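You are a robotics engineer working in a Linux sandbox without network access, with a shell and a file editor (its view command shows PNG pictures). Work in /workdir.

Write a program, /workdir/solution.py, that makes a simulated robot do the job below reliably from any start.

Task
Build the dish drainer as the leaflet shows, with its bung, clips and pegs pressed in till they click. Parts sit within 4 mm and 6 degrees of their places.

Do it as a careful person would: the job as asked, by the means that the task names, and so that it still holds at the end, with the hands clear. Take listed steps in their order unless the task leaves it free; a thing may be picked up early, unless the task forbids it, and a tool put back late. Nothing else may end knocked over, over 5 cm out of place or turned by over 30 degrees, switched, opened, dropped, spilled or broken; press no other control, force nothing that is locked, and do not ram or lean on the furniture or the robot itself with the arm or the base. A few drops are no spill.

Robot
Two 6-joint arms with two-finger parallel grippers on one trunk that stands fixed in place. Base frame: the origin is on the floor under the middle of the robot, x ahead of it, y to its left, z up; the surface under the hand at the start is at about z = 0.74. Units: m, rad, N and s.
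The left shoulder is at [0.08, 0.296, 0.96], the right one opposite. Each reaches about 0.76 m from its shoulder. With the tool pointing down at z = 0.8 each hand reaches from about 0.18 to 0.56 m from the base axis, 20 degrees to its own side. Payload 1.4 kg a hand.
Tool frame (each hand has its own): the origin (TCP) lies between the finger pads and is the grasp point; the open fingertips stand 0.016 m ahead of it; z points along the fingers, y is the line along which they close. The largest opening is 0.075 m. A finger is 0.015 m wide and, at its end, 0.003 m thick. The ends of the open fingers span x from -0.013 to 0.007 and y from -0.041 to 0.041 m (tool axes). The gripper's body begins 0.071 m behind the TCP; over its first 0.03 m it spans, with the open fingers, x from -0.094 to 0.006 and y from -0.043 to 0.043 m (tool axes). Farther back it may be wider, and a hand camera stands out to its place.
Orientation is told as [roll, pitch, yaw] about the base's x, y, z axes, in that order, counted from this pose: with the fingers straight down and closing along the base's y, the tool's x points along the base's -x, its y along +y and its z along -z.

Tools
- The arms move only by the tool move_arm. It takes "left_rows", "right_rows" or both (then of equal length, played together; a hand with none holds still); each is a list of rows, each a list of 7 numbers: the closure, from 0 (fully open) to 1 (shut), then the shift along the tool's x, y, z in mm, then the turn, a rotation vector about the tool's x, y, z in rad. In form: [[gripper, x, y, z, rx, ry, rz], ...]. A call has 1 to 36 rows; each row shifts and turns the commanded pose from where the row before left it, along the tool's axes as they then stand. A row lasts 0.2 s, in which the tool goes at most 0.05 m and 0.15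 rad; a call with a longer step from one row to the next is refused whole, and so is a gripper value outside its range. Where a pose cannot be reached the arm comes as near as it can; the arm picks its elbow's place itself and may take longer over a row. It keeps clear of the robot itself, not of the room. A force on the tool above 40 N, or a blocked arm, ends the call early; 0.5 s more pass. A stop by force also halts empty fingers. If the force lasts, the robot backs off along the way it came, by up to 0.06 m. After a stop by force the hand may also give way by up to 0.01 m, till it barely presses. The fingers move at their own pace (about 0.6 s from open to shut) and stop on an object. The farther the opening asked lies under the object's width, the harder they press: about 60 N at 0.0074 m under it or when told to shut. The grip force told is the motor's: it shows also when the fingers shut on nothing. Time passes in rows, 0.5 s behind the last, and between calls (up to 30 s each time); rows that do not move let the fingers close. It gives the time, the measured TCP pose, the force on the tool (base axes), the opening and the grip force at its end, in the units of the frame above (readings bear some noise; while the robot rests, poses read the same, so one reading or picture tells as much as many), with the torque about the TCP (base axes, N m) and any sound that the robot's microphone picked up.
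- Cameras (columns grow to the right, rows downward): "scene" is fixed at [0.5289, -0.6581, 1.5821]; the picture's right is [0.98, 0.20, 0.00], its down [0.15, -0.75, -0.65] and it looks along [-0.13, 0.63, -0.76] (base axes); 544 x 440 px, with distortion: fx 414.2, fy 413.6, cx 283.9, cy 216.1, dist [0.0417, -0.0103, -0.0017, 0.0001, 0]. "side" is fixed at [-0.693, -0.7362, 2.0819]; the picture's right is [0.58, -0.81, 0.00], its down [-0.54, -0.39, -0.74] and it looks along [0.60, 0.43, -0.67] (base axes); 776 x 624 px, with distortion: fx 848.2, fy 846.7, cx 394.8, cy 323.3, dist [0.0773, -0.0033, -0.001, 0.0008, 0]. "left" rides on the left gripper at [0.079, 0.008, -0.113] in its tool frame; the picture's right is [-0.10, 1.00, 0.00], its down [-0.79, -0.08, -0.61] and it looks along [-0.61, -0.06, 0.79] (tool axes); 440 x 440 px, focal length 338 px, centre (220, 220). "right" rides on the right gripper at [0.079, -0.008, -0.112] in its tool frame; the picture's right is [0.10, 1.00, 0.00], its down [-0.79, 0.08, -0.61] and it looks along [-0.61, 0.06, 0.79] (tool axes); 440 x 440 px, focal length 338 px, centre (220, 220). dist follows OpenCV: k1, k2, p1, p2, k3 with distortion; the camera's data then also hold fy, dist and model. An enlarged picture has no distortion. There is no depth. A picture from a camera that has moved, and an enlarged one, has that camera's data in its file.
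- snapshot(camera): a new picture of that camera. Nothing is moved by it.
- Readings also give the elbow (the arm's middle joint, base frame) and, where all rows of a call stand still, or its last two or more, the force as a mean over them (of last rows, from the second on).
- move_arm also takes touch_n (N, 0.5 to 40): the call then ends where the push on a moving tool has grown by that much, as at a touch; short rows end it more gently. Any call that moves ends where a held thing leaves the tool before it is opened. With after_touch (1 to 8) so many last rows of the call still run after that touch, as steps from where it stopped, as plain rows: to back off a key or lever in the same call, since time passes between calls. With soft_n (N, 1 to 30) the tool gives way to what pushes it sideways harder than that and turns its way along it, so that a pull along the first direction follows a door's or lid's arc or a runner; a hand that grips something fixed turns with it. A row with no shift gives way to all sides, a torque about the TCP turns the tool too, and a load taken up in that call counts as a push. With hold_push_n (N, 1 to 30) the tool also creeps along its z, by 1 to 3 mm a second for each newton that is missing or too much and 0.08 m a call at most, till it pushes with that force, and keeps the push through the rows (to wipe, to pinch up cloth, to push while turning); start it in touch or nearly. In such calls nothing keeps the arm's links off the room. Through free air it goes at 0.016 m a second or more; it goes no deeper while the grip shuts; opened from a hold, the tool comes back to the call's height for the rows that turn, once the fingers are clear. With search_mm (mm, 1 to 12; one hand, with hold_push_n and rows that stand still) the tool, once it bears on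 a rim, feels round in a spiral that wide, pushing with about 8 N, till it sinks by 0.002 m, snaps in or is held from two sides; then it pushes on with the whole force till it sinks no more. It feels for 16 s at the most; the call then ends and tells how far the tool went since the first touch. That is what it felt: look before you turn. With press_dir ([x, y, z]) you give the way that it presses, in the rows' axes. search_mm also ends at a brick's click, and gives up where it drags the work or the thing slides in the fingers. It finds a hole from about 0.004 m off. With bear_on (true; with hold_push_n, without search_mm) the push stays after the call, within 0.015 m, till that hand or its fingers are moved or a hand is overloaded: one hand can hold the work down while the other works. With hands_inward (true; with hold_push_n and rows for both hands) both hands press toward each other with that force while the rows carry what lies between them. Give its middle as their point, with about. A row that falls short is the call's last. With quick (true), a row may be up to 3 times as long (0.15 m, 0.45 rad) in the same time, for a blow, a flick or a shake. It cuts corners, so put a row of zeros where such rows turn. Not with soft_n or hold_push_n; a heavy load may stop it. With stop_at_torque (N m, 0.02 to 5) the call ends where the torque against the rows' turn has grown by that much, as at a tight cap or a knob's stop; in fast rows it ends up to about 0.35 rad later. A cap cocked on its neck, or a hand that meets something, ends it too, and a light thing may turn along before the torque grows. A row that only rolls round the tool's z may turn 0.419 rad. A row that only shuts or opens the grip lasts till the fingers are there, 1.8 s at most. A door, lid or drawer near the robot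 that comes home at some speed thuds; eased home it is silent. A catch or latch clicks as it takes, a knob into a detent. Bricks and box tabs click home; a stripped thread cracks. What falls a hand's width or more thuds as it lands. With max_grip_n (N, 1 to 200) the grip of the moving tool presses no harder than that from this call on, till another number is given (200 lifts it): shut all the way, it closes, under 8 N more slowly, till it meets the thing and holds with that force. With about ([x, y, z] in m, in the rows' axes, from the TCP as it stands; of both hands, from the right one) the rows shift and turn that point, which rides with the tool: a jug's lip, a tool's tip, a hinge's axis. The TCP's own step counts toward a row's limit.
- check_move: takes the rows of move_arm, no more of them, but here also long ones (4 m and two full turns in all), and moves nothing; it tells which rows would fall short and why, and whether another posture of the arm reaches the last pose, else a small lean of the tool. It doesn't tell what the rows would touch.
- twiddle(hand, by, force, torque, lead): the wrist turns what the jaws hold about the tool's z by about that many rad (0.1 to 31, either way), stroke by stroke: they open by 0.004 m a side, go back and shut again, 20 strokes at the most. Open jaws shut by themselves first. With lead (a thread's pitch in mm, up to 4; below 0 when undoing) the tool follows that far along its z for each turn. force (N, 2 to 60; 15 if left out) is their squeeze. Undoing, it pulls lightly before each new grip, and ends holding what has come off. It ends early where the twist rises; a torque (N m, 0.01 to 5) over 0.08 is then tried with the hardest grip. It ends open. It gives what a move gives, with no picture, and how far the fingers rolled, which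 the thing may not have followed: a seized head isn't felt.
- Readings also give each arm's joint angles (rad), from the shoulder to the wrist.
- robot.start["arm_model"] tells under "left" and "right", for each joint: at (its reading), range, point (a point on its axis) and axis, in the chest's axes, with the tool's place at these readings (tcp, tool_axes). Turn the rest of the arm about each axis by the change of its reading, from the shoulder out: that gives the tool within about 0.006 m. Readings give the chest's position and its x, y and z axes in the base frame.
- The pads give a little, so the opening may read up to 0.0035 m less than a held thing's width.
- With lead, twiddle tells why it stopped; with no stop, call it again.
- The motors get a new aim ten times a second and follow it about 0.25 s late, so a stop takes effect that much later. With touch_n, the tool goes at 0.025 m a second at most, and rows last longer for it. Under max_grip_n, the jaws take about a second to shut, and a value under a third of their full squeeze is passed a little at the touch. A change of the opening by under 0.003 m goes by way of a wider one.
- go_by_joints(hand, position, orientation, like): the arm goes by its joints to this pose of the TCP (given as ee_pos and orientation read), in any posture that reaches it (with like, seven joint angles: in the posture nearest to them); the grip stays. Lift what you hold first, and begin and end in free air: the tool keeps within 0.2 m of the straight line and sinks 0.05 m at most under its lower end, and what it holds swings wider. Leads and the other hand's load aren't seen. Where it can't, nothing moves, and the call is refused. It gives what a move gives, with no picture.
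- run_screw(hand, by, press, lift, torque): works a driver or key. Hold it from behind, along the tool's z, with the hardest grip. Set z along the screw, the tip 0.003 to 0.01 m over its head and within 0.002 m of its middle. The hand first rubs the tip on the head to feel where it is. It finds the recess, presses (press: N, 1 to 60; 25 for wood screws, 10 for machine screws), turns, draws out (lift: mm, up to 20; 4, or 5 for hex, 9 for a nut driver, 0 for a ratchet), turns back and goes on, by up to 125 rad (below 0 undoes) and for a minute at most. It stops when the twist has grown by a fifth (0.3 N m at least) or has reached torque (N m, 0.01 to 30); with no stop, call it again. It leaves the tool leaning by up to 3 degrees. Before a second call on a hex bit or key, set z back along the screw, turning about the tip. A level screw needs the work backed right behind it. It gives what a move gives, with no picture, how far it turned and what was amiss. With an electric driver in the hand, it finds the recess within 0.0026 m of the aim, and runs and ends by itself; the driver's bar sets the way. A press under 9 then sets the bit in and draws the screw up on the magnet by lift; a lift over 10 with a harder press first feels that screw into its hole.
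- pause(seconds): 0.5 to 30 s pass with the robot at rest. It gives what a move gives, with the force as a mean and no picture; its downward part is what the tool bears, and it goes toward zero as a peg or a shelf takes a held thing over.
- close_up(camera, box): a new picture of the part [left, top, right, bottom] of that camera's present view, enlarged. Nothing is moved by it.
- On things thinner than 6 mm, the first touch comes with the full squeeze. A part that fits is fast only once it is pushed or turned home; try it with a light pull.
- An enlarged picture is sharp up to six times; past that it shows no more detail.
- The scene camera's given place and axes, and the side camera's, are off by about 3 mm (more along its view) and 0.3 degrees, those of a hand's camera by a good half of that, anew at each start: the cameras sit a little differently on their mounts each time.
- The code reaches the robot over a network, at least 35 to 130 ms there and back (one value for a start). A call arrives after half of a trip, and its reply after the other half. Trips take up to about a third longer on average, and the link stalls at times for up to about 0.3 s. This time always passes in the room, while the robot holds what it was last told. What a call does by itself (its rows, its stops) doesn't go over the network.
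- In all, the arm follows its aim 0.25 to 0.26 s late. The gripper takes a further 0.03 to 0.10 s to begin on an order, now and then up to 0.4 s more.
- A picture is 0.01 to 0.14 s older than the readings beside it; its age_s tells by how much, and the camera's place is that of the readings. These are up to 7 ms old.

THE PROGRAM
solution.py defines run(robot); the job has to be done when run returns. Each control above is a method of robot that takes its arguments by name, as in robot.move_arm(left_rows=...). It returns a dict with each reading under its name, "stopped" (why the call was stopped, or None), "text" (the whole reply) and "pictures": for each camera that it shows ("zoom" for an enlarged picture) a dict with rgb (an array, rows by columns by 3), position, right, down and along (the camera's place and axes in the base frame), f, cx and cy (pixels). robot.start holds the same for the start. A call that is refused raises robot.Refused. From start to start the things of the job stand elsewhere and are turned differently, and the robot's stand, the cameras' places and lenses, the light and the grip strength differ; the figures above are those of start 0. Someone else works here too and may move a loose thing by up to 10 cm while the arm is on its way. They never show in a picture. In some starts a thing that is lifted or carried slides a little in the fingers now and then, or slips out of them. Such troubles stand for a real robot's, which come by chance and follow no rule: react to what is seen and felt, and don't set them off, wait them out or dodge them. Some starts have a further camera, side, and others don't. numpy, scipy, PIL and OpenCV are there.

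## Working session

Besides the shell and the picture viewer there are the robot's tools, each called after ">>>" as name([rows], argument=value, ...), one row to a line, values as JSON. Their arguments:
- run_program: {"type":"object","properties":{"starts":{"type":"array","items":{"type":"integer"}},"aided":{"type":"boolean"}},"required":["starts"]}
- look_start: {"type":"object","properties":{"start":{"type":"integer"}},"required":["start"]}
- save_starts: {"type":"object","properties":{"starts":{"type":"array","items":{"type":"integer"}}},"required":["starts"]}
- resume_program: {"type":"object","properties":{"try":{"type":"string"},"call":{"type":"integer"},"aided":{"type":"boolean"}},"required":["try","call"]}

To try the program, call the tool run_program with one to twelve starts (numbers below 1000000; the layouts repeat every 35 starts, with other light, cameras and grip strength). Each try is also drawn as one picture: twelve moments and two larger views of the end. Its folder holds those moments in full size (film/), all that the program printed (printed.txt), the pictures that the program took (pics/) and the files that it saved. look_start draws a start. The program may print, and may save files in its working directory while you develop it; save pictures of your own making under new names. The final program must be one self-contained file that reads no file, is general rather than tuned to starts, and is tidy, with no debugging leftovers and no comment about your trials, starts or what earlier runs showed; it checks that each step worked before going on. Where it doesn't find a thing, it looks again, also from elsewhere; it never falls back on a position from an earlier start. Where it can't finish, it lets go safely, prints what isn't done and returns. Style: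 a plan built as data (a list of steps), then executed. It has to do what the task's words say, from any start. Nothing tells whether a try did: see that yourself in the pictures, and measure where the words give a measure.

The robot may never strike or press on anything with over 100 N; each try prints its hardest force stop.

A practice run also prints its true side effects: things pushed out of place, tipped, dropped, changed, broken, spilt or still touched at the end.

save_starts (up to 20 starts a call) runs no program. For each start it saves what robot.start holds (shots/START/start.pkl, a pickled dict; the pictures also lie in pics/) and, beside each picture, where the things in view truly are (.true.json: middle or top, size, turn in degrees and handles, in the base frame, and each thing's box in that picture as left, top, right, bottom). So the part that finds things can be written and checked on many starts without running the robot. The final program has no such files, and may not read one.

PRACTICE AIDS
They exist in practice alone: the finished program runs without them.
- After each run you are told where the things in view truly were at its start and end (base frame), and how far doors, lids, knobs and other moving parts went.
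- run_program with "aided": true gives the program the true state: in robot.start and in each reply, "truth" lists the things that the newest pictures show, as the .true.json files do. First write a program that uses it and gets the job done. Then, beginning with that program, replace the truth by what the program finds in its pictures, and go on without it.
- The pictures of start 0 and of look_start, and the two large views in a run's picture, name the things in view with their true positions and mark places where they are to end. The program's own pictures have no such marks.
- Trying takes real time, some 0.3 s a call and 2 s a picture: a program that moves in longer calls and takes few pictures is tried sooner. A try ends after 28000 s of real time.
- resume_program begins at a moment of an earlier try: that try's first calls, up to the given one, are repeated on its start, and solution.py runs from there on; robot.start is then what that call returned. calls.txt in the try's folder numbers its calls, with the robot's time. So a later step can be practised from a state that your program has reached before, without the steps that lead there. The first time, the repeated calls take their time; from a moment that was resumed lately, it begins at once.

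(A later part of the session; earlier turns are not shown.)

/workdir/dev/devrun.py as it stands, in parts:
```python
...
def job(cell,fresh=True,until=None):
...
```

```bash
cd /workdir; cat src/i_survey.py src/j_grasp.py src/k_plan.py
```

```text
# ---------------------------------------------------------------- getting to know the workplace

def travel(cell, arm, goal):
    load = arm.held and (arm.held.shape, arm.held.local)
    if not arm.follow(Space(cell, arm).route(goal, arm.gap, load)):
        raise Trouble("the %s arm was stopped on its way" % arm.name)


def park(cell, arm, work=()):
    """Fold an arm back, away from some points, to where it hides least of the table from the scene camera."""
    lens = cell.cameras[0].lens
    spots = np.array([(x, y, TABLE_Z) for x in np.arange(0.2, 0.65, 0.04) for y in np.arange(-0.4, 0.55, 0.04)])
    pixels, back = lens.project(apply(inverse(lens.place), spots)), inverse(lens.place)
    postures = np.array([[arm.side * swivel * DEG, -0.55, 1.95, 1.35, np.pi / 2, 0] for swivel in (5, 30, 55, 80)])
    free = Space(cell, arm).clearance(postures, arm.OPEN, 0.04)
    costs = [(lens.cast([(shape, back @ place) for shape, place in arm.body(q, arm.OPEN)], pixels)[0] >= 0).sum()
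             + 4 * abs(q[0]) + 1e5 * (0.04 - clear) - 5 * np.allclose(q, arm.goal)
             + sum(500 * max(0, 0.36 - np.linalg.norm((arm.hand.pose_at(q)[:3, 3] - point)[:2])) for point in work)
             for q, clear in zip(postures, free)]
    goal = postures[np.argmin(costs)]
    if abs(goal - arm.goal).max() > 0.01:
        travel(cell, arm, goal)


def viewpoint(cell, arm, target, unlike=(), lowest=0.9):
    """A posture from which the hand's camera sees a point past the fingers, as unlike some others as may be."""
    count, mount = 600, arm.camera.local
    turn = Rotation.from_euler("zyx", cell.random.uniform(-1, 1, (count, 3)) * [2, 0.7, 0.7]).as_matrix() @ FINGERS_DOWN
    sight = mount[:3, 3] + (mount[:3, :3] @ unit(Z - 0.3 * Y)) * cell.random.uniform(0.24, 0.36, (count, 1))
    places = pose(target - (turn @ sight[..., None])[..., 0], turn)
    postures, room = arm.hand.joints_for(places)
    postures = postures[(room > 0.12) & (places[:, 2, 3] > lowest) & (places[:, 0, 3] > 0.28 - 0.1 * (target[0] < 0.35))]
    novelty = np.minimum.reduce([np.linalg.norm(postures - q, axis=1) for q in unlike] + [np.full(len(postures), 1.3)])
    space = Space(cell, arm)
    for q in postures[np.argsort(0.25 * np.linalg.norm(postures - arm.goal, axis=1) - novelty)][:60]:
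        if space.clearance(q[None], arm.gap, 0.05)[0] > 0.045:
            return q
    return None


def calibrate(cell, arm):
    """Look at the tray and its neighbours from several postures, to learn where the hand truly is."""
    used, successes = [], 0
    near = min((cell.holder, cell.cradle), key=lambda thing: np.linalg.norm(thing.middle - arm.kinematics.base))
    while successes < 5:
        if len(used) > 10:
            raise Trouble("the %s hand's camera does not make out the tray" % arm.name)
        thing = near if successes == 3 and len(used) < 6 and near.known else cell.tray
        q = viewpoint(cell, arm, thing.middle + Y * arm.side * 0.05 * (thing is cell.tray), used, 0.93 if successes < 2 else 0.87)
        used.append(arm.goal if q is None else q)
        if q is not None:
            travel(cell, arm, q)
            successes += len(cell.look(arm.camera, [thing], tries=8))
            if successes in (1, 4):
                cell.measure_fingers(arm)
                arm.set_gap(0.03)


def stocked(cell):
    """Where the holder and the cradle keep their parts: kind, fixture and pose on it."""
    return [*(("side", cell.holder, at_mm(0, y, BOARD)) for y in HOLDER_SLOTS),
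            *(("peg", cell.holder, at_mm(x, HOLDER_PEG_Y, BOARD + 3)) for x in HOLDER_PEGS),
            ("divider", cell.holder, at_mm(*HOLDER_DIVIDER, BOARD)),
            *(("rod", cell.cradle, at_mm(x, 0, CRADLE_ROD_Z)) for x in range(-120, 121, 40))]


def check_stock(cell, camera):
    """See which of the fixtures' places hold their part."""
    for fixture in (cell.holder, cell.cradle):
        view = camera.shoot(np.vstack([fixture.corners + Z * rise for rise in (0, 0.08)])) if fixture.known else None
        if not view or not cell.measure(camera, view, fixture):
            continue
        for name, owner, local in stocked(cell):
            kind = KINDS[name]
            taken = any(t.known and distance(t.place, fixture.place @ local) < 0.025 for t in cell.stock[name])
            if owner is fixture and cell.missing(kind) and not taken:
                thing = cell.missing(kind)[0]
                thing.reset(fixture, local, spread(np.array([0.8, 6 if name == "rod" else 0.8, 0.5]), np.array([1, 1, 0.5])))
                thing.known = cell.measure(camera, view, thing)


def zones(cell, middle, size):
    return np.clip(middle[:2] + np.array([[-1], [1]]) * size / 2, cell.extent[0] - 0.04, cell.extent[1] + 0.04)


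def search_all(cell, names, spots, size):
    """Look for what is missing with the fixed cameras, then from close by with the hands' cameras."""
    kinds = [KINDS[name] for name in names]
    for camera in cell.cameras:
        for spot in spots:
            cell.find(camera, kinds, zones(cell, spot, size))
    for spot in spots:
        for step in ((-0.1, 0, 0), (0.1, 0, 0)):
            if not any(map(cell.missing, kinds)):
                return
            target = spot + step
            arm = min(cell.arms, key=lambda a: np.linalg.norm(target - a.kinematics.base))
            park(cell, cell.other(arm))
            q = viewpoint(cell, arm, target)
            if q is not None:
                travel(cell, arm, q)
                cell.find(arm.camera, kinds, zones(cell, target, np.minimum(size, 0.6)))


def whole_table(cell):
    return [cell.tray.middle + (x, y, 0) for x, y in ((-0.12, 0), (0, -0.36), (-0.02, 0.36))], np.array([0.66, 0.52])


def find_fixtures(cell):
    search_all(cell, ("tray", "leaflet", "holder", "cradle"), [np.array([0.5, 0.05, TABLE_Z])], np.array([0.8, 1.4]))
    if not cell.tray.known:
        raise Trouble("the tray is nowhere to be seen")


def survey(cell):
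    """Find the tray and the parts, and learn how the cameras and arms truly stand."""
    for arm in cell.arms:
        park(cell, arm)
    find_fixtures(cell)
    for camera in cell.cameras:
        cell.look(camera, [cell.tray])
        check_stock(cell, camera)
    for arm in cell.arms:
        calibrate(cell, arm)
        park(cell, arm)
    search_all(cell, ("pot", "bung", "handle clip", "long clip", "rod"), *whole_table(cell))
    say('missing',[tag(t) for g in cell.stock.values() for t in g if not t.known]); checkpoint(cell,'survey')  #D


def take_stock(cell, part):
    """Find anew what has been lost from sight."""
    if not cell.tray.known:
        find_fixtures(cell)
    if cell.missing(KINDS[part]):
        for camera in cell.cameras:
            check_stock(cell, camera)
        for thing in cell.missing(KINDS[part]):
            search_all(cell, [part], [np.r_[thing.middle[:2], TABLE_Z]] * (thing.parent is not None), np.array([0.42, 0.42]))
        search_all(cell, [part], *whole_table(cell))
    say('missing',[tag(t) for g in cell.stock.values() for t in g if not t.known])  #D

# ---------------------------------------------------------------- choosing how to take hold

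@dataclass
class Hold:
    arm: Arm
    grip: Grip
    twin: np.ndarray
    aloft: bool
    opening: float = 0.0
    cost: float = 0.0

    def tool(self, place, back=0.0):
        """The tool's pose for a thing at this pose, or some way back along the open fingers' way in."""
        tool = place @ self.twin @ self.grip.place
        return shifted(tool, -back * self.way(tool)) if back else tool

    def way(self, tool):
        return tool[:3, 2] if self.aloft else unit(-Z + tool[:3, 1] * tool[2, 1])


class Access:
    """The ways in which one arm can hold a kind of thing at one pose, and come and go."""

    HOVER = 45 * MM

    def __init__(self, space, kind, place, grips=None, aloft=False, seat=False):
        self.slanted = [nudged(shifted(place, Z * kind.sunk), twist) for _, twist in kind.slants()] * (seat and kind.straddles)
        self.space, self.kind, self.place, self.grips, self.aloft = space, kind, place, grips or kind.grips, aloft
        self.tools = place @ kind.twins @ np.array([grip.place for grip in self.grips])[:, None]
        self.rise, tools = 0.0 if aloft else max(kind.sunk + 20 * MM, self.HOVER), self.tools.reshape(-1, 4, 4)
        usable = (tools[:, 2, 2] < -0.2) & (abs(tools[:, 2, 1]) < 0.85)
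        room = np.zeros(len(tools))
        if usable.any():
            room[usable] = np.minimum(*(space.arm.hand.joints_for(shifted(tools[usable], Z * z))[1] for z in (-5 * MM, self.rise)))
        costs = 1.5 * (1 + tools[:, 2, 2]) + 3 * tools[:, 2, 1] ** 2 + (0.2 / np.maximum(room, 0.01)) ** 2
        sight = unit((inverse(tools @ space.arm.camera.local) @ place @ np.r_[Z * kind.sunk, 1])[:, :3])
        costs += (np.maximum(np.arccos(sight[:, 2]) - 25 * DEG, 0) / (11 * DEG)) ** 2 * seat
        self.costs = np.where(room > 0.07, costs, np.inf).reshape(len(self.grips), -1)
        self.bounds, self.holds = self.costs.min(1), {}

    def hold(self, g):
        """The cheapest hold with one of the grips that keeps clear of everything, or None."""
        if g not in self.holds:
            best = None
            for t in np.argsort(self.costs[g])[:14]:
                if self.costs[g, t] + 0.3 < (best.cost if best else np.inf):
                    best = min(filter(None, (self.check(g, t), best)), key=lambda hold: hold.cost, default=None)
            self.holds[g], self.bounds[g] = best, best.cost if best else np.inf
        return self.holds[g]

    def best(self, count):
        """The same access with only a few grips, the cheapest that work here."""
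        own = np.array([grip.cost for grip in self.grips])
        order = (g for g in np.argsort(own + self.bounds) if np.isfinite(self.bounds[g]) and self.hold(g))
        grips = [self.grips[g] for g in itertools.islice(order, count)]
        return grips and Access(self.space, self.kind, self.place, grips)

    def check(self, g, t, space=None, least=2 * MM):
        hold, space = Hold(self.space.arm, self.grips[g], self.kind.twins[t], self.aloft), space or self.space
        tools = [hold.tool(self.place, back) for back in (0, 12 * MM, 28 * MM, self.HOVER)]
        postures, room = hold.arm.hand.joints_for(np.array(tools + [shifted(tools[0], Z * self.rise)]))
        found, shut = [], 1.0
        if self.slanted:
            tilted, spare = hold.arm.hand.joints_for(hold.tool(np.array(self.slanted)))
            room, shut = np.r_[room, spare + 0.02], space.clearance(tilted, hold.grip.width, 10 * MM).min()
        for spare in (10 * MM, 5.5 * MM) if room.min() > 0.05 else ():
            opening = hold.grip.width + 2 * spare
            tips = 1.5 * MM + spare * abs(tools[0][2, 1])
            clear = space.clearance(postures, opening, least + 10 * MM, least=least, tips=tips).min()
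            clear = min(clear, shut) - least + 2 * MM
            if clear > 2 * MM:
                found.append(replace(hold, opening=opening, cost=self.costs[g, t] + (3 * MM / clear) ** 2 + (2.5 * MM / spare) ** 2))
            if clear > 7 * MM or clear < -6 * MM:
                break
        return min(found, key=lambda hold: hold.cost, default=None)


def cheapest(*accesses, under=np.inf):
    """One grip that suits all these accesses: its cost and the hold for each, or None."""
    own, best = np.array([grip.cost for grip in accesses[0].grips]), None
    for g in np.argsort(own + sum(access.bounds for access in accesses)):
        holds = [access.hold(g) for access in accesses if own[g] + sum(a.bounds[g] for a in accesses) + 0.3 < under]
        if len(holds) == len(accesses) and all(holds) and own[g] + sum(hold.cost for hold in holds) < under:
            under = own[g] + sum(hold.cost for hold in holds)
            best = (under, *holds)
    return best

# ---------------------------------------------------------------- the plan

@dataclass(eq=False)
class Step:
    part: str
    seat: np.ndarray  # where the part belongs, in the axes of what carries it
    hosts: tuple = ()  # the steps whose parts carry it; without any, the tray does
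    clicks: bool = False
    thing: Thing = None
    stand: Frame = None  # the table or a fixture, for a part that is only set down

    @property
    def on_table(self):
        return self.stand is not None and not isinstance(self.stand, Thing)

    @property
    def depth(self):
        return 0.0 if self.on_table else KINDS[self.part].sunk

    def carriers(self, cell):
        return [self.stand] if self.stand else [step.thing for step in self.hosts] or [cell.tray]

    def plumb(self, cell):
        """The seat's pose with each part under it exactly in its own seat."""
        return (self.hosts[0].plumb(cell) if self.hosts else self.carriers(cell)[0].place) @ self.seat

    def place(self, cell):
        places = [thing.place @ self.seat for thing in self.carriers(cell)]
        if len(places) == 1:
            return places[0]
        along = unit(places[1][:3, 3] - places[0][:3, 3])
        across = unit(np.cross(along, Z))
        return pose((places[0][:3, 3] + places[1][:3, 3]) / 2, np.c_[across, along, np.cross(across, along)])


def leaflet():
    """The steps in the order that the leaflet shows."""
    sides = tuple(Step("side", at_mm(0, y, FLOOR)) for y in (-SLOT_Y, SLOT_Y))
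    pot = Step("pot", at_mm(0, POCKET_Y, FLOOR))
    return [
        Step("bung", at_mm(DRAIN_X, 0, FLOOR), clicks=True),
        *sides[::-1],
        *(Step("rod", at_mm(x, 0, LOW_BED + 5), sides) for x in LOW_NOTCHES),
        *(Step("long clip", at_mm(np.mean(LOW_NOTCHES), 0, LOW_TOP - CLIP_LEG), (side,), clicks=True) for side in sides),
        *(Step("rod", at_mm(x, 0, HIGH_BED + 5), sides) for x in HIGH_NOTCHES),
        *(Step("handle clip", at_mm(np.mean(HIGH_NOTCHES), 0, HIGH_TOP - CLIP_LEG), (side,), clicks=True) for side in sides),
        *(Step("peg", at_mm(x, SOCKET_Y, SOCKET_TOP - PEG_SHANK), clicks=True) for x in SOCKET_XS),
        pot,
        Step("divider", at_mm(0, 0, 3), (pot,)),
    ]
```

```bash
cd /workdir; cat src/k_rmoves.py src/c_qkinds.py src/c_parts.py
```

```text
# ---------------------------------------------------------------- choosing the next move for a step

@dataclass
class Move:
    cost: float
    thing: Thing
    take: Hold
    goal: Step
    meeting: tuple = ()  # where the part changes hands on the way: its pose, the giver's hold and the taker's


def free_patches(cell, thing):
    """Steps that would stand a part on the table, those best within reach of both hands first."""
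    kind, table = thing.kind, cell.table.place
    period = 180 if kind.axis is Y else 360 / len(kind.twins)
    spots = [level(x, y, kind.standing, yaw) for x in np.arange(max(cell.extent[0, 0] + 0.05, 0.23), 0.6, 0.03)
             for y in np.arange(-0.5, 0.55, 0.035) for yaw in np.arange(0, period, 30) * DEG]
    places = table @ np.array(spots)
    gaps = Space(cell, cell.arms[0], [thing, *cell.arms]).gaps(kind.shape, places, 0.05, tips=1.0)
    corners = apply(places, kind.shape.frame)[..., :2]
    on_table = ((corners > cell.extent[0] + 0.03) & (corners < cell.extent[1] - 0.03)).all((1, 2))
    far = np.max([np.linalg.norm(places[:, :3, 3] - arm.kinematics.base, axis=1) for arm in cell.arms], 0)
    order = [i for i in np.argsort(np.maximum(far, 0.47) - 4 * gaps) if gaps[i] > 0.015 and on_table[i]]
    return [Step(kind.name, spots[i], stand=cell.table) for i in order[:10] + order[10::len(order) // 60 + 1]]


def free_places(cell, thing):
    """Steps that would put a part back in the holder or the cradle, or the divider between two rods like a plate."""
    others = [other for other in cell.things if other.kind is thing.kind and other is not thing]
    racked = [("divider", cell.tray, at_mm(np.mean(LOW_NOTCHES[2:]), y, FLOOR)) for y in (0, -35, 35)]
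    return [Step(name, local, stand=fixture) for name, fixture, local in stocked(cell) + racked * all(t.fitted for t in cell.stock["rod"])
            if name == thing.kind.name and fixture.known
            and all(thing.shape.distance(apply(inverse(fixture.place @ local) @ other.place, other.shape.skin), 0.02).min() > 0.012
                    for other in others)]


class Planner:
    """Finds the easiest way to get one of a step's parts to its seat: at once, by way of a stop, or from hand to hand."""

    EASY = 4.5

    def __init__(self, cell, step, later, only=None):
        self.cell, self.step, self.later, self.kind = cell, step, later, KINDS[step.part]
        self.spaces = {arm: Space(cell, arm, [cell.other(arm)]) for arm in cell.arms}
        self.seat = {arm: Access(self.spaces[arm], self.kind, step.place(cell), seat=True) for arm in cell.arms}
        loose = [thing for thing in cell.stock[step.part] if thing.known and not thing.fitted]
        astray = [thing for thing in loose if (abs(apply(inverse(cell.tray.place), thing.middle[None])[0]) < TRAY.high)[:2].all()]
        self.sources = [(thing, arm, Access(self.spaces[arm], self.kind, thing.place))
                        for thing in ([only] if only else astray or loose) for arm in cell.arms]
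        self.sources.sort(key=lambda source: source[2].bounds.min())
        self.best, self.stops = None, {}

    @property
    def bound(self):
        return self.best.cost if self.best else 60.0

    def move(self):
        for thing, arm, here in self.sources:
            found = cheapest(here, self.seat[arm], under=self.bound)
            if found:
                self.best = Move(found[0], thing, found[1], self.step)
        last_leg = min((found[0] for found in map(cheapest, self.seat.values()) if found), default=np.inf)
        for way, effort in ((self.set_down, 2.5), (self.hand_over, 4.0), (self.fetch, 4.0)):
            for thing, arm, here in self.sources:
                if self.bound > max(self.EASY, effort + last_leg + 2):
                    way(thing, arm, here, effort)
        return self.best

    def clearing(self):
        """A move that sets aside another part which is in the way."""
        cell = self.cell
        for wanted in dict.fromkeys(source[0] for source in self.sources):
            near = [t for t in cell.things if t.kind.grips and not t.fitted and t is not wanted and distance(t.place, wanted.place) < 0.25]
            for thing in sorted(near, key=lambda t: np.linalg.norm(t.corners - wanted.middle, axis=1).min()):
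                thing.known = False
                helps = Planner(cell, self.step, self.later, wanted).move()
                thing.known = True
                if helps:
                    planner = Planner(cell, Step(thing.kind.name, inverse(cell.tray.place) @ thing.place), [], thing)
                    planner.stops[thing] = [stop for stop in planner.stops_for(thing) if distance(stop.place(cell), wanted.place) > 0.27]
                    for source in planner.sources:
                        planner.set_down(*source, 0)
                    if planner.best:
                        return planner.best
        return None

    def stops_for(self, thing):
        if thing not in self.stops:
            spare_seats = [replace(step) for step in self.later if step.part == self.step.part == "side"]
            self.stops[thing] = spare_seats or free_places(self.cell, thing) + (free_patches(self.cell, thing) if self.kind.stands else [])
        return self.stops[thing]

    def fetch(self, thing, arm, _, effort):
        if self.kind.rough:
            self.set_down(thing, arm, Access(self.spaces[arm], self.kind, thing.place, self.kind.rough), effort)

    def set_down(self, thing, arm, here, effort):
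        here = here.best(12)
        start = here and cheapest(here)
        if not start or effort + start[0] + 2 > self.bound:
            return
        for count, stop in enumerate(self.stops_for(thing)):
            if count > 14 and self.bound < effort + start[0] + 8:
                break
            place = stop.place(self.cell)
            first = cheapest(here, Access(self.spaces[arm], self.kind, place, here.grips), under=self.bound - effort - 1.5)
            for taker in self.cell.arms if first else ():
                second = cheapest(Access(self.spaces[taker], self.kind, place), self.seat[taker], under=self.bound - effort - first[0])
                if second:
                    self.best = Move(effort + first[0] + second[0], thing, first[1], stop)

    def hand_over(self, thing, arm, here, effort):
        other, kind, grips = self.cell.other(arm), self.kind, self.kind.grips
        there, own = self.seat[other], np.array([grip.cost for grip in grips])
        ends = [cheapest(access) for access in (here, there)]
        if not all(ends) or effort + ends[0][0] + ends[1][0] + 1 > self.bound:
            return
        for access in (here, there):
            for g in np.flatnonzero(np.isfinite(access.bounds)):
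                access.hold(g)
        stations = [level(x, y, 0.95, yaw) for x in (0.3, 0.38) for y in (-0.06, 0.06) for yaw in np.arange(0, 360, 30) * DEG]
        meetings = [[Access(self.spaces[a], kind, place, aloft=True) for a in (arm, other)] for place in stations]
        costs = np.array([(own + here.bounds + give.bounds / 2)[:, None] + own + there.bounds + take.bounds / 2 for give, take in meetings])
        tries = {}
        for index in np.argsort(costs, axis=None):
            m, g, h = np.unravel_index(index, costs.shape)
            if effort + costs[m, g, h] + 0.5 > self.bound:
                break
            give, take = meetings[m]
            s, t = give.costs[g].argmin(), take.costs[h].argmin()
            if (g, s, h, t) not in tries:
                tries[g, s, h, t] = 5 * grippers_clear(kind.twins[s] @ grips[g].place, kind.twins[t] @ grips[h].place, grips[g].width, grips[h].width)
            if not tries[g, s, h, t]:
                continue
            tries[g, s, h, t] -= 1
            bodies = [a.body(a.hand.joints_for(tool)[0], grips[i].width) for a, tool, i in ((arm, give.tools[g, s], g), (other, take.tools[h, t], h))]
            holds = [access.check(i, j, Space(self.cell, a, self.cell.arms, body), 6 * MM)
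                     for access, i, j, a, body in ((give, g, s, arm, bodies[1]), (take, h, t, other, bodies[0]))]
            cost = all(holds) and effort + own[g] + own[h] + here.bounds[g] + there.bounds[h] + (holds[0].cost + holds[1].cost) / 2
            if cost and cost < self.bound:
                self.best = Move(cost, thing, here.hold(g), self.step, (stations[m], *holds))


def grippers_clear(first, second, *widths):
    """Whether two grippers at these poses keep far enough from each other."""
    points = np.vstack([apply(place, shape.skin[::3]) for shape, place in Arm.gripper(second, widths[1])])
    return all(shape.distance(apply(inverse(place), points), 0.012).min() > 7 * MM + spare
               for (shape, place), spare in zip(Arm.gripper(first, widths[0] + 11 * MM), Space.SPARE))

# ---------------------------------------------------------------- kinds of things and ways to hold them

PAD = at_mm(0, 0, 9)


@dataclass
class Grip:
    place: np.ndarray  # the tool's pose in the part's axes
    width: float
    cost: float
    skew: float = 0.0  # the angle between the pads and the faces that they close on


def grips(spots, closing, width, tilts, skews=(0,), both_ways=False):
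    """Grips from above with the pads at (x, y, z, cost) spots, leaning about the line along which they close."""
    return [Grip(at_mm(x, y, z) @ pose(turn=np.c_[np.cross(way, -Z), way, -Z] @ rot(X * skew * DEG) @ rot(-Y * tilt * DEG))
                 @ inverse(PAD), width * MM, cost + (skew / 20) ** 2, skew * DEG)
            for x, y, z, cost in spots for tilt in tilts for skew in skews for way in (closing, -closing)[:1 + both_ways]]


def turns(axis, step):
    return pose(turn=rot(np.arange(0, 360, step)[:, None] * DEG * axis))


@dataclass(eq=False)
class Kind:
    name: str
    shape: Shape
    colour: str
    count: int = 1
    twins: np.ndarray = field(default_factory=lambda: turns(Z, 360))  # the turns that leave it looking the same
    grips: list = field(default_factory=list)
    axis: np.ndarray = None  # if it is round
    sunk: float = 0.0  # how deep it sits in its seat
    slant: tuple = (0, 0)  # tilts (degrees) that dip its foot into the seat along x and y; below 0 if it hooks over it
    rough: list = field(default_factory=list)  # grips that only do for fetching it from an awkward place

    @property
    def standing(self):
        """The height of its origin when it stands on the table."""
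        return max(0.0, -self.shape.low[2])

    @property
    def straddles(self):
        return self.name.endswith("clip")

    def slants(self):
        """The ways in which it can be drawn into its seat, each with the shift and tilt to start from."""
        along, across = self.slant
        ways = [unit(np.array([x, y, 0])) for x in ((-1, 1) if along else (0,)) for y in (-1, 1)]
        return [(way, np.r_[-1.7 * MM * way, np.sign(way[[1, 0]]) * [-across * DEG, along * DEG], 0]) for way in ways]

    @property
    def stands(self):
        return self.name not in ("divider", "peg")

    @property
    def foot(self):
        """Two points far apart that tell whether it is in its seat."""
        half = self.shape.high * (X, Y)[self.shape.high[:2].argmax()]
        return np.array([half, -half])


TILTS = (-25, -12, 0, 10, 20, 30, 40, 50, 60)
SKEWS = (-36, -27, -18, -9, 0, 9, 18, 27, 36)
KINDS = {kind.name: kind for kind in (
    Kind("tray", TRAY, "plastic"),
    Kind("leaflet", LEAFLET, "plastic"),
    Kind("holder", HOLDER, "wood"),
    Kind("cradle", CRADLE, "wood", 1, turns(Z, 180)),
    Kind("side", SIDE, "brown", 2, sunk=21 * MM, slant=(1.2, 8),
         grips=grips([(30, 0, 94, 0), (42, 0, 100, 0.2), (30, 0, 75, 0.2), (0, 0, 33, 0.6), (-35, 0, 33, 3), (72, 0, 97, 2.5)],
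                     Y, 8, TILTS, both_ways=True)),
    Kind("peg", PEG, "brown", 4, turns(Z, 15), axis=Z, sunk=11 * MM, slant=(8, 8),
         grips=grips([(0, 0, 80, 0), (0, 0, 60, 0.1)], Y, 12, TILTS)),
    Kind("divider", DIVIDER, "black", 1, turns(Z, 180), sunk=81 * MM, slant=(10, 5),
         grips=grips([(0, y, z, abs(y) / 60 + (z < 90) / 3) for y in (0, -13, 13) for z in (94, 68, 48, 32)],
                     X, 3, (-60, -50, -38, *TILTS, 70)) + grips([(0, 0, 94.5, 1.5)], Y, 39, TILTS)),
    Kind("pot", POT, "plastic", 1, turns(Z, 180), sunk=14 * MM, slant=(2, 4),
         grips=grips([(0, 0, 70, 0), (25, 0, 70, 0.5), (-25, 0, 70, 0.5)], Y, 46, TILTS)
         + grips([(x, 21.5, 73, 1) for x in (-26, 26)], Y, 2.9, TILTS[:-3], both_ways=True)
         + grips([(46.5, 0, 73, 1.2)], X, 2.9, TILTS[:-3], both_ways=True),
         rough=grips([(x, 0, 76, 0) for x in (-36, 0, 36)], Y, 46, TILTS[2::2], SKEWS[2:-2:2])
         + grips([(x, 21.5, 77, 1) for x in (-30, 30)], Y, 2.9, TILTS[::2], SKEWS, True)
         + grips([(46.5, 0, 77, 1)], X, 2.9, TILTS[::2], SKEWS, True)),
    Kind("bung", BUNG, "blue", 1, turns(Z, 15), axis=Z, sunk=6 * MM, slant=(6, 6),
         grips=grips([(0, 0, 18, 0), (0, 0, 20.5, 0.2)], Y, 12, TILTS),
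         rough=grips([(0, 0, 20.5, 0)], Y, 12, TILTS, SKEWS)),
    Kind("handle clip", HANDLE_CLIP, "black", 2, turns(Z, 180), sunk=9 * MM, slant=(0, -12),
         grips=grips([(0, 0, 18, 0), (0, 0, 20, 0.3), (12, 0, 19, 0.5), (-12, 0, 19, 0.5)], Y, 14.6, TILTS),
         rough=grips([(0, 0, 43.4, 0)], Y, 9.8, TILTS, SKEWS)),
    Kind("long clip", LONG_CLIP, "black", 2, turns(Z, 180), sunk=9 * MM, slant=(0, -12),
         grips=grips([(0, 0, 17, 0), (0, 0, 19, 0.3), (20, 0, 18, 0.6), (-20, 0, 18, 0.6)], Y, 14.6, TILTS),
         rough=grips([(x, 0, 14, abs(x) / 80) for x in (-42, 0, 42)], Y, 14.6, TILTS[::2], SKEWS)),
    Kind("rod", ROD, "steel", 7, (turns(Z, 180)[:, None] @ turns(Y, 6)).reshape(-1, 4, 4), axis=Y, sunk=13 * MM, slant=(0, -2.5),
         grips=grips([(0, y, 1.5, (y / 40) ** 2) for y in (0, -20, 20, -40, 40)], X, 10, (-30, -15, 0, 15, 30, 45)),
         rough=grips([(0, y, z, (y / 70) ** 2 + (z - 1.5) ** 2 / 3) for y in (-99, -80, -55, 0, 55, 80, 99) for z in (1.5, 3, 4.3, 5.3)],
                     X, 10, (-30, -15, 0, 14, 26, 36, 45))),
)}

# ---------------------------------------------------------------- the kit, in mm
# Each part has its origin at the middle of its foot and lies as in the finished drainer:
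# x from the low end of the sides to the high end, y from the pegs to the pot.

FLOOR = 5
SLOT_Y, SLOT_TOP = 105, 26
SOCKET_Y, SOCKET_XS, SOCKET_TOP = -147.1, (75, 25, -25, -75), 17.7
DRAIN_X, DRAIN_TOP = -45, 10.8
POCKET_Y, POCKET_TOP = 145.1, 19.2
LOW_NOTCHES, LOW_BED, LOW_TOP = (1, -25, -51, -77), 36.6, 49.4
HIGH_NOTCHES, HIGH_BED, HIGH_TOP = (78.2, 54.2, 30.2), 107, 120
CLIP_LEG, PEG_SHANK = 9.5, 11
BOARD, CRADLE_ROD_Z = 8, 21
HOLDER_SLOTS, HOLDER_PEGS, HOLDER_PEG_Y, HOLDER_DIVIDER = (65, 0), (82.5, 27.5, -27.5, -82.5), -70, (-160, -60)


def comb(ends, notches, bed, top):
    """The teeth of a side, their corners chamfered."""
    marks = [ends[0], *(x for notch in sorted(notches) for x in about(notch, 11)), ends[1]]
    return [Solid([(x, y, z) for y in (-3.8, 3.8) for x, z in
                   ((a, bed), (b, bed), (a, top - 1.6), (b, top - 1.6),
                    (a + 1.6 * (a != ends[0]), top), (b - 1.6 * (b != ends[1]), top))], "brown")
            for a, b in zip(marks[::2], marks[1::2])]


def clip(length, leg_x):
    return [box(about(0, length), (-7.3, 7.3), (CLIP_LEG, 17.2), "black")] + \
           [box(about(x, 8.7), (side * 4.4, side * 7.3), (0, CLIP_LEG), "black") for x in (-leg_x, leg_x) for side in (-1, 1)]


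def handle():
    path = [(29, 17.2, 0)] + [(17 + 12 * np.cos(a), 31.4 + 12 * np.sin(a), a) for a in np.linspace(0, np.pi / 2, 4)]
    path += [(-x, z, np.pi - a) for x, z, a in path[::-1]]
    angles = np.arange(12)[:, None] * np.pi / 6
    rings = [(x, 0, z) + 4.9 * (np.cos(angles) * (np.cos(a), 0, np.sin(a)) + np.sin(angles) * Y) for x, z, a in path]
    return [Solid(np.vstack(pair), "black") for pair in zip(rings, rings[1:])]


TRAY = Shape([box((-105, 105), (-176.1, 176.1), (2.6, FLOOR), "plastic"),
              *walls((0, 0), (204, 346.2), 3, (FLOOR, 13.5), "plastic"),
              *(w for y in (SLOT_Y, -SLOT_Y) for w in walls((0, y), (181.2, 9.1), 4.6, (FLOOR, SLOT_TOP), "plastic")),
              *(s for x in SOCKET_XS for s in socket(x, SOCKET_Y, (FLOOR, SOCKET_TOP), 19.5, 8.6, "plastic")),
              *socket(DRAIN_X, 0, (FLOOR, DRAIN_TOP), 29.7, 16.3, "plastic"),
              *walls((0, POCKET_Y), (97.5, 47.6), 2.8, (FLOOR, POCKET_TOP), "plastic")], 4)
HOLDER = Shape([box((-199, 102), (-100, 90), (0, BOARD), "wood"),
                *(w for y in HOLDER_SLOTS for w in walls((0, y), (182, 9.5), 4.7, (BOARD, 22.6), "wood")),
                *(turned([(BOARD, 21.6), (21, 21.6)], "wood", (x, HOLDER_PEG_Y, 0)) for x in HOLDER_PEGS),
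                *walls(HOLDER_DIVIDER, (4.5, 41), 3.5, (BOARD, 23), "wood")], 5)
CRADLE = Shape([box((-147.3, 147.3), (-80, 80), (0, BOARD), "wood"),
                *(box((-145, 145), about(y, 10), (BOARD, 16.5), "wood") for y in (-70, 70)),
                *(box(np.clip(about(x, 26), -145, 145), about(y, 10), (16.5, 23.5), "wood")
                  for x in range(-140, 141, 40) for y in (-70, 70))], 5)
SIDE = Shape([box((-90, 90), (-3.8, 3.8), (0, LOW_BED), "brown"), box((18.2, 90), (-3.8, 3.8), (LOW_BED, HIGH_BED), "brown"),
              *comb((-90, 18.2), LOW_NOTCHES, LOW_BED, LOW_TOP), *comb((18.2, 90), HIGH_NOTCHES, HIGH_BED, HIGH_TOP)])
ROD = Shape([turned([(-110.5, 10), (110.5, 10)], "steel", axis=Y),
             *(turned([(end * 110.5, 13), (end * 115.5, 13)], "black", axis=Y) for end in (-1, 1))])
LONG_CLIP = Shape(clip(104, 26))
HANDLE_CLIP = Shape(clip(72, 12) + handle())
BUNG = Shape([turned([(0, 16), (6.2, 16)], "blue"), turned([(6.2, 26), (9, 26)], "blue"),
              turned([(9, 12), (23, 12), (24, 10)], "blue")])
PEG = Shape([turned([(0, 7.6), (PEG_SHANK, 7.6)], "brown"), turned([(PEG_SHANK, 15.9), (14.5, 15.9)], "brown"),
             turned([(14.5, 11.6), (98.4, 11.6), (103, 7)], "brown")])
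POT = Shape([box((-48, 48), (-23, 23), (0, 3), "plastic"), *walls((0, 0), (90.2, 40.2), 2.9, (3, 84.5), "plastic"),
             *(box((a * 2.2, a * 5.9), (b * 16.3, b * 20.1), (3, 80.7), "plastic") for a in (-1, 1) for b in (-1, 1))])
DIVIDER = Shape([box((-1.5, 1.5), (-19.5, 19.5), (0, 100), "black")])


# ---------------------------------------------------------------- the gripper, in tool axes

def finger(side):
    """A finger, its pad lying in the plane y = 0."""
    tip, knee, root, top = ([(x, side * y, z) for x in xs for y in ys] for z, xs, ys in (
        (16, (-6.5, 6.2), (0, 2.7)), (-7.5, (-27, 6.2), (0.4, 6.3)),
        (-50.5, (-68, 6.6), (4.4, 23.6)), (-58, (-74, 6.6), (4.4, 24))))
    return Shape([Solid(tip + knee, "robot"), Solid(knee + root, "robot"), Solid(root + top, "robot"),
                  box((-97, -60), (side * 4, side * 24), (-67, -50), "robot"),
                  box((-94, 6.6), (-side * 38, side * 24), (-68, -58), "robot")])


FINGERS = {side: finger(side) for side in (-1, 1)}
PALM = Shape([box((-94, 6), (-43, 43), (-85, -68), "robot"), box((-95, -75), (-15, 15), (-107, -84), "robot"),
              turned([(-85, 58), (-200, 58)], "robot", (-44, 0, 0), sides=12)], 8)
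HAND_CAMERA = Shape([box((72, 101), (-21, 21), (-136, -107), "robot"), box((-20, 80), (-12, 12), (-135, -112), "robot")], 8)


# ---------------------------------------------------------------- the surroundings

TABLE_Z = 0.74
TABLE = Shape([box((-1500, 1500), (-1500, 1500), (-40, 0), "table")])
LEAFLET = Shape([Solid([(x + t, y, z) for x, z in ((0, 0), (153, 260)) for y in (-207, 207) for t in (0, 3)], "plastic"),
                 box((3, 190), (-205, 205), (0, 1), "plastic")], 8)
TRUNK = Shape([box((-70, 168), (-445, 445), (795, 858), "robot"), turned([(858, 70), (1600, 70)], "robot", (-45, 0, 0), sides=8)], 15)
WALL = Shape([box((0, 900), (45, 50), (700, 1400), "robot"), box((-100, 650), (-50, 50), (1140, 1260), "robot")], 20)
```

```bash
cd /workdir; cat > solution.py <<'E'
import sys; sys.path.insert(0,'/workdir/dev')
from devrun import *
@wrap
def run(cell): job(cell)
E
df -h /workdir | tail -1; cat dev/log.sh dev/show.py dev/build.py dev/lib.py
```

```text
/dev/vda        252G   11G   72G  13% /
#!/bin/bash
# log.sh [run] [f]: log without fits (f: with poor fits)
d=/workdir/runs/$1; [ -n "$1" -a -d "$d" ] || d=$(ls -d /workdir/runs/${1}* | tail -1)
awk -v F="$2" '!($2=="fit" && (F=="" || $7==0 || ($6>0.5 && $9<3))) && $2!="likeness" && $0!~/~~~|\^\^|lined up/' $d/log.txt | sed -e 's/  */ /g; s/\[ /[/g; s/ \]/]/g; s/\. / /g; s/\.\]/]/g; s/-0\([] ]\)/0\1/g' | cut -c1-170
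"""show.py RUN cols scale n n n : overlays of logged fits"""
from lib import *
from models import draw,save
from PIL import Image
import lib
def rundir(r): return '/workdir/runs/'+r if r and os.path.isdir('/workdir/runs/'+r) else sorted(glob.glob('/workdir/runs/%s*'%(r if r!='last' else '')))[-1]
def load(d): return {f['n']:f for f in pickle.load(open(d+'/fits.pkl','rb'))}
def viewof(d,f): return View(np.array(Image.open(d+'/v/%04d.png'%f['view'])).astype(np.float32),f['f'],f['centre'],f['camplace'])
def others(f): return [(FINGERS[l] if l in(-1,1) else lib.__dict__[l],p) for l,p in f['others'] if l is not None]
if __name__=='__main__':
    d=rundir(sys.argv[1]); F=load(d); ims=[]; sc=float(sys.argv[3])
    for n in sys.argv[4:]:
        f=F[int(n.rstrip('r'))]; v=viewof(d,f); sh=KINDS[f['kind']].shape
        img=cv2.resize((255*(v.image/255)**.75).astype('uint8'),None,fx=sc,fy=sc,interpolation=cv2.INTER_AREA if sc<1 else cv2.INTER_CUBIC)
        if not n.endswith('r'): draw(v,[(sh,f['place'])]+others(f),img=img,scale=sc,most=700)
        cv2.putText(img,'%s %s %.2f'%(n,f['tag'],f['score']),(4,14),0,.45,(255,255,0)); ims.append(img)
    save(ims,int(sys.argv[2]))
"""build.py [out]: the self-contained program"""
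import glob,re,sys
text='\n'.join(open(f).read() for f in sorted(glob.glob('/workdir/src/*.py')))
text='\n'.join(l for l in text.split('\n') if not l.endswith('#D'))
text=re.sub(r'\n{4,}','\n\n\n',text)
text=re.sub(r'\n\n\n( +)',r'\n\n\1',text)
text=re.sub(r'\n+(# -{60})',r'\n\n\n\1',text)
compile(text,'solution.py','exec')
assert not re.search(r'\b(say|checkpoint|tag|tw|st)\(',text)
open(sys.argv[1] if len(sys.argv)>1 else '/workdir/solution.py','w').write(text.rstrip()+'\n')
print(text.count('\n'),'lines')
import glob,pickle,sys,time,json,os
_src=os.environ.get('SRC','/workdir/src')
for _f in sorted(glob.glob(_src+'/*.py')):
    exec(compile(open(_f).read(),_f,'exec'),globals())
np.set_printoptions(precision=4,suppress=True,linewidth=170)
```

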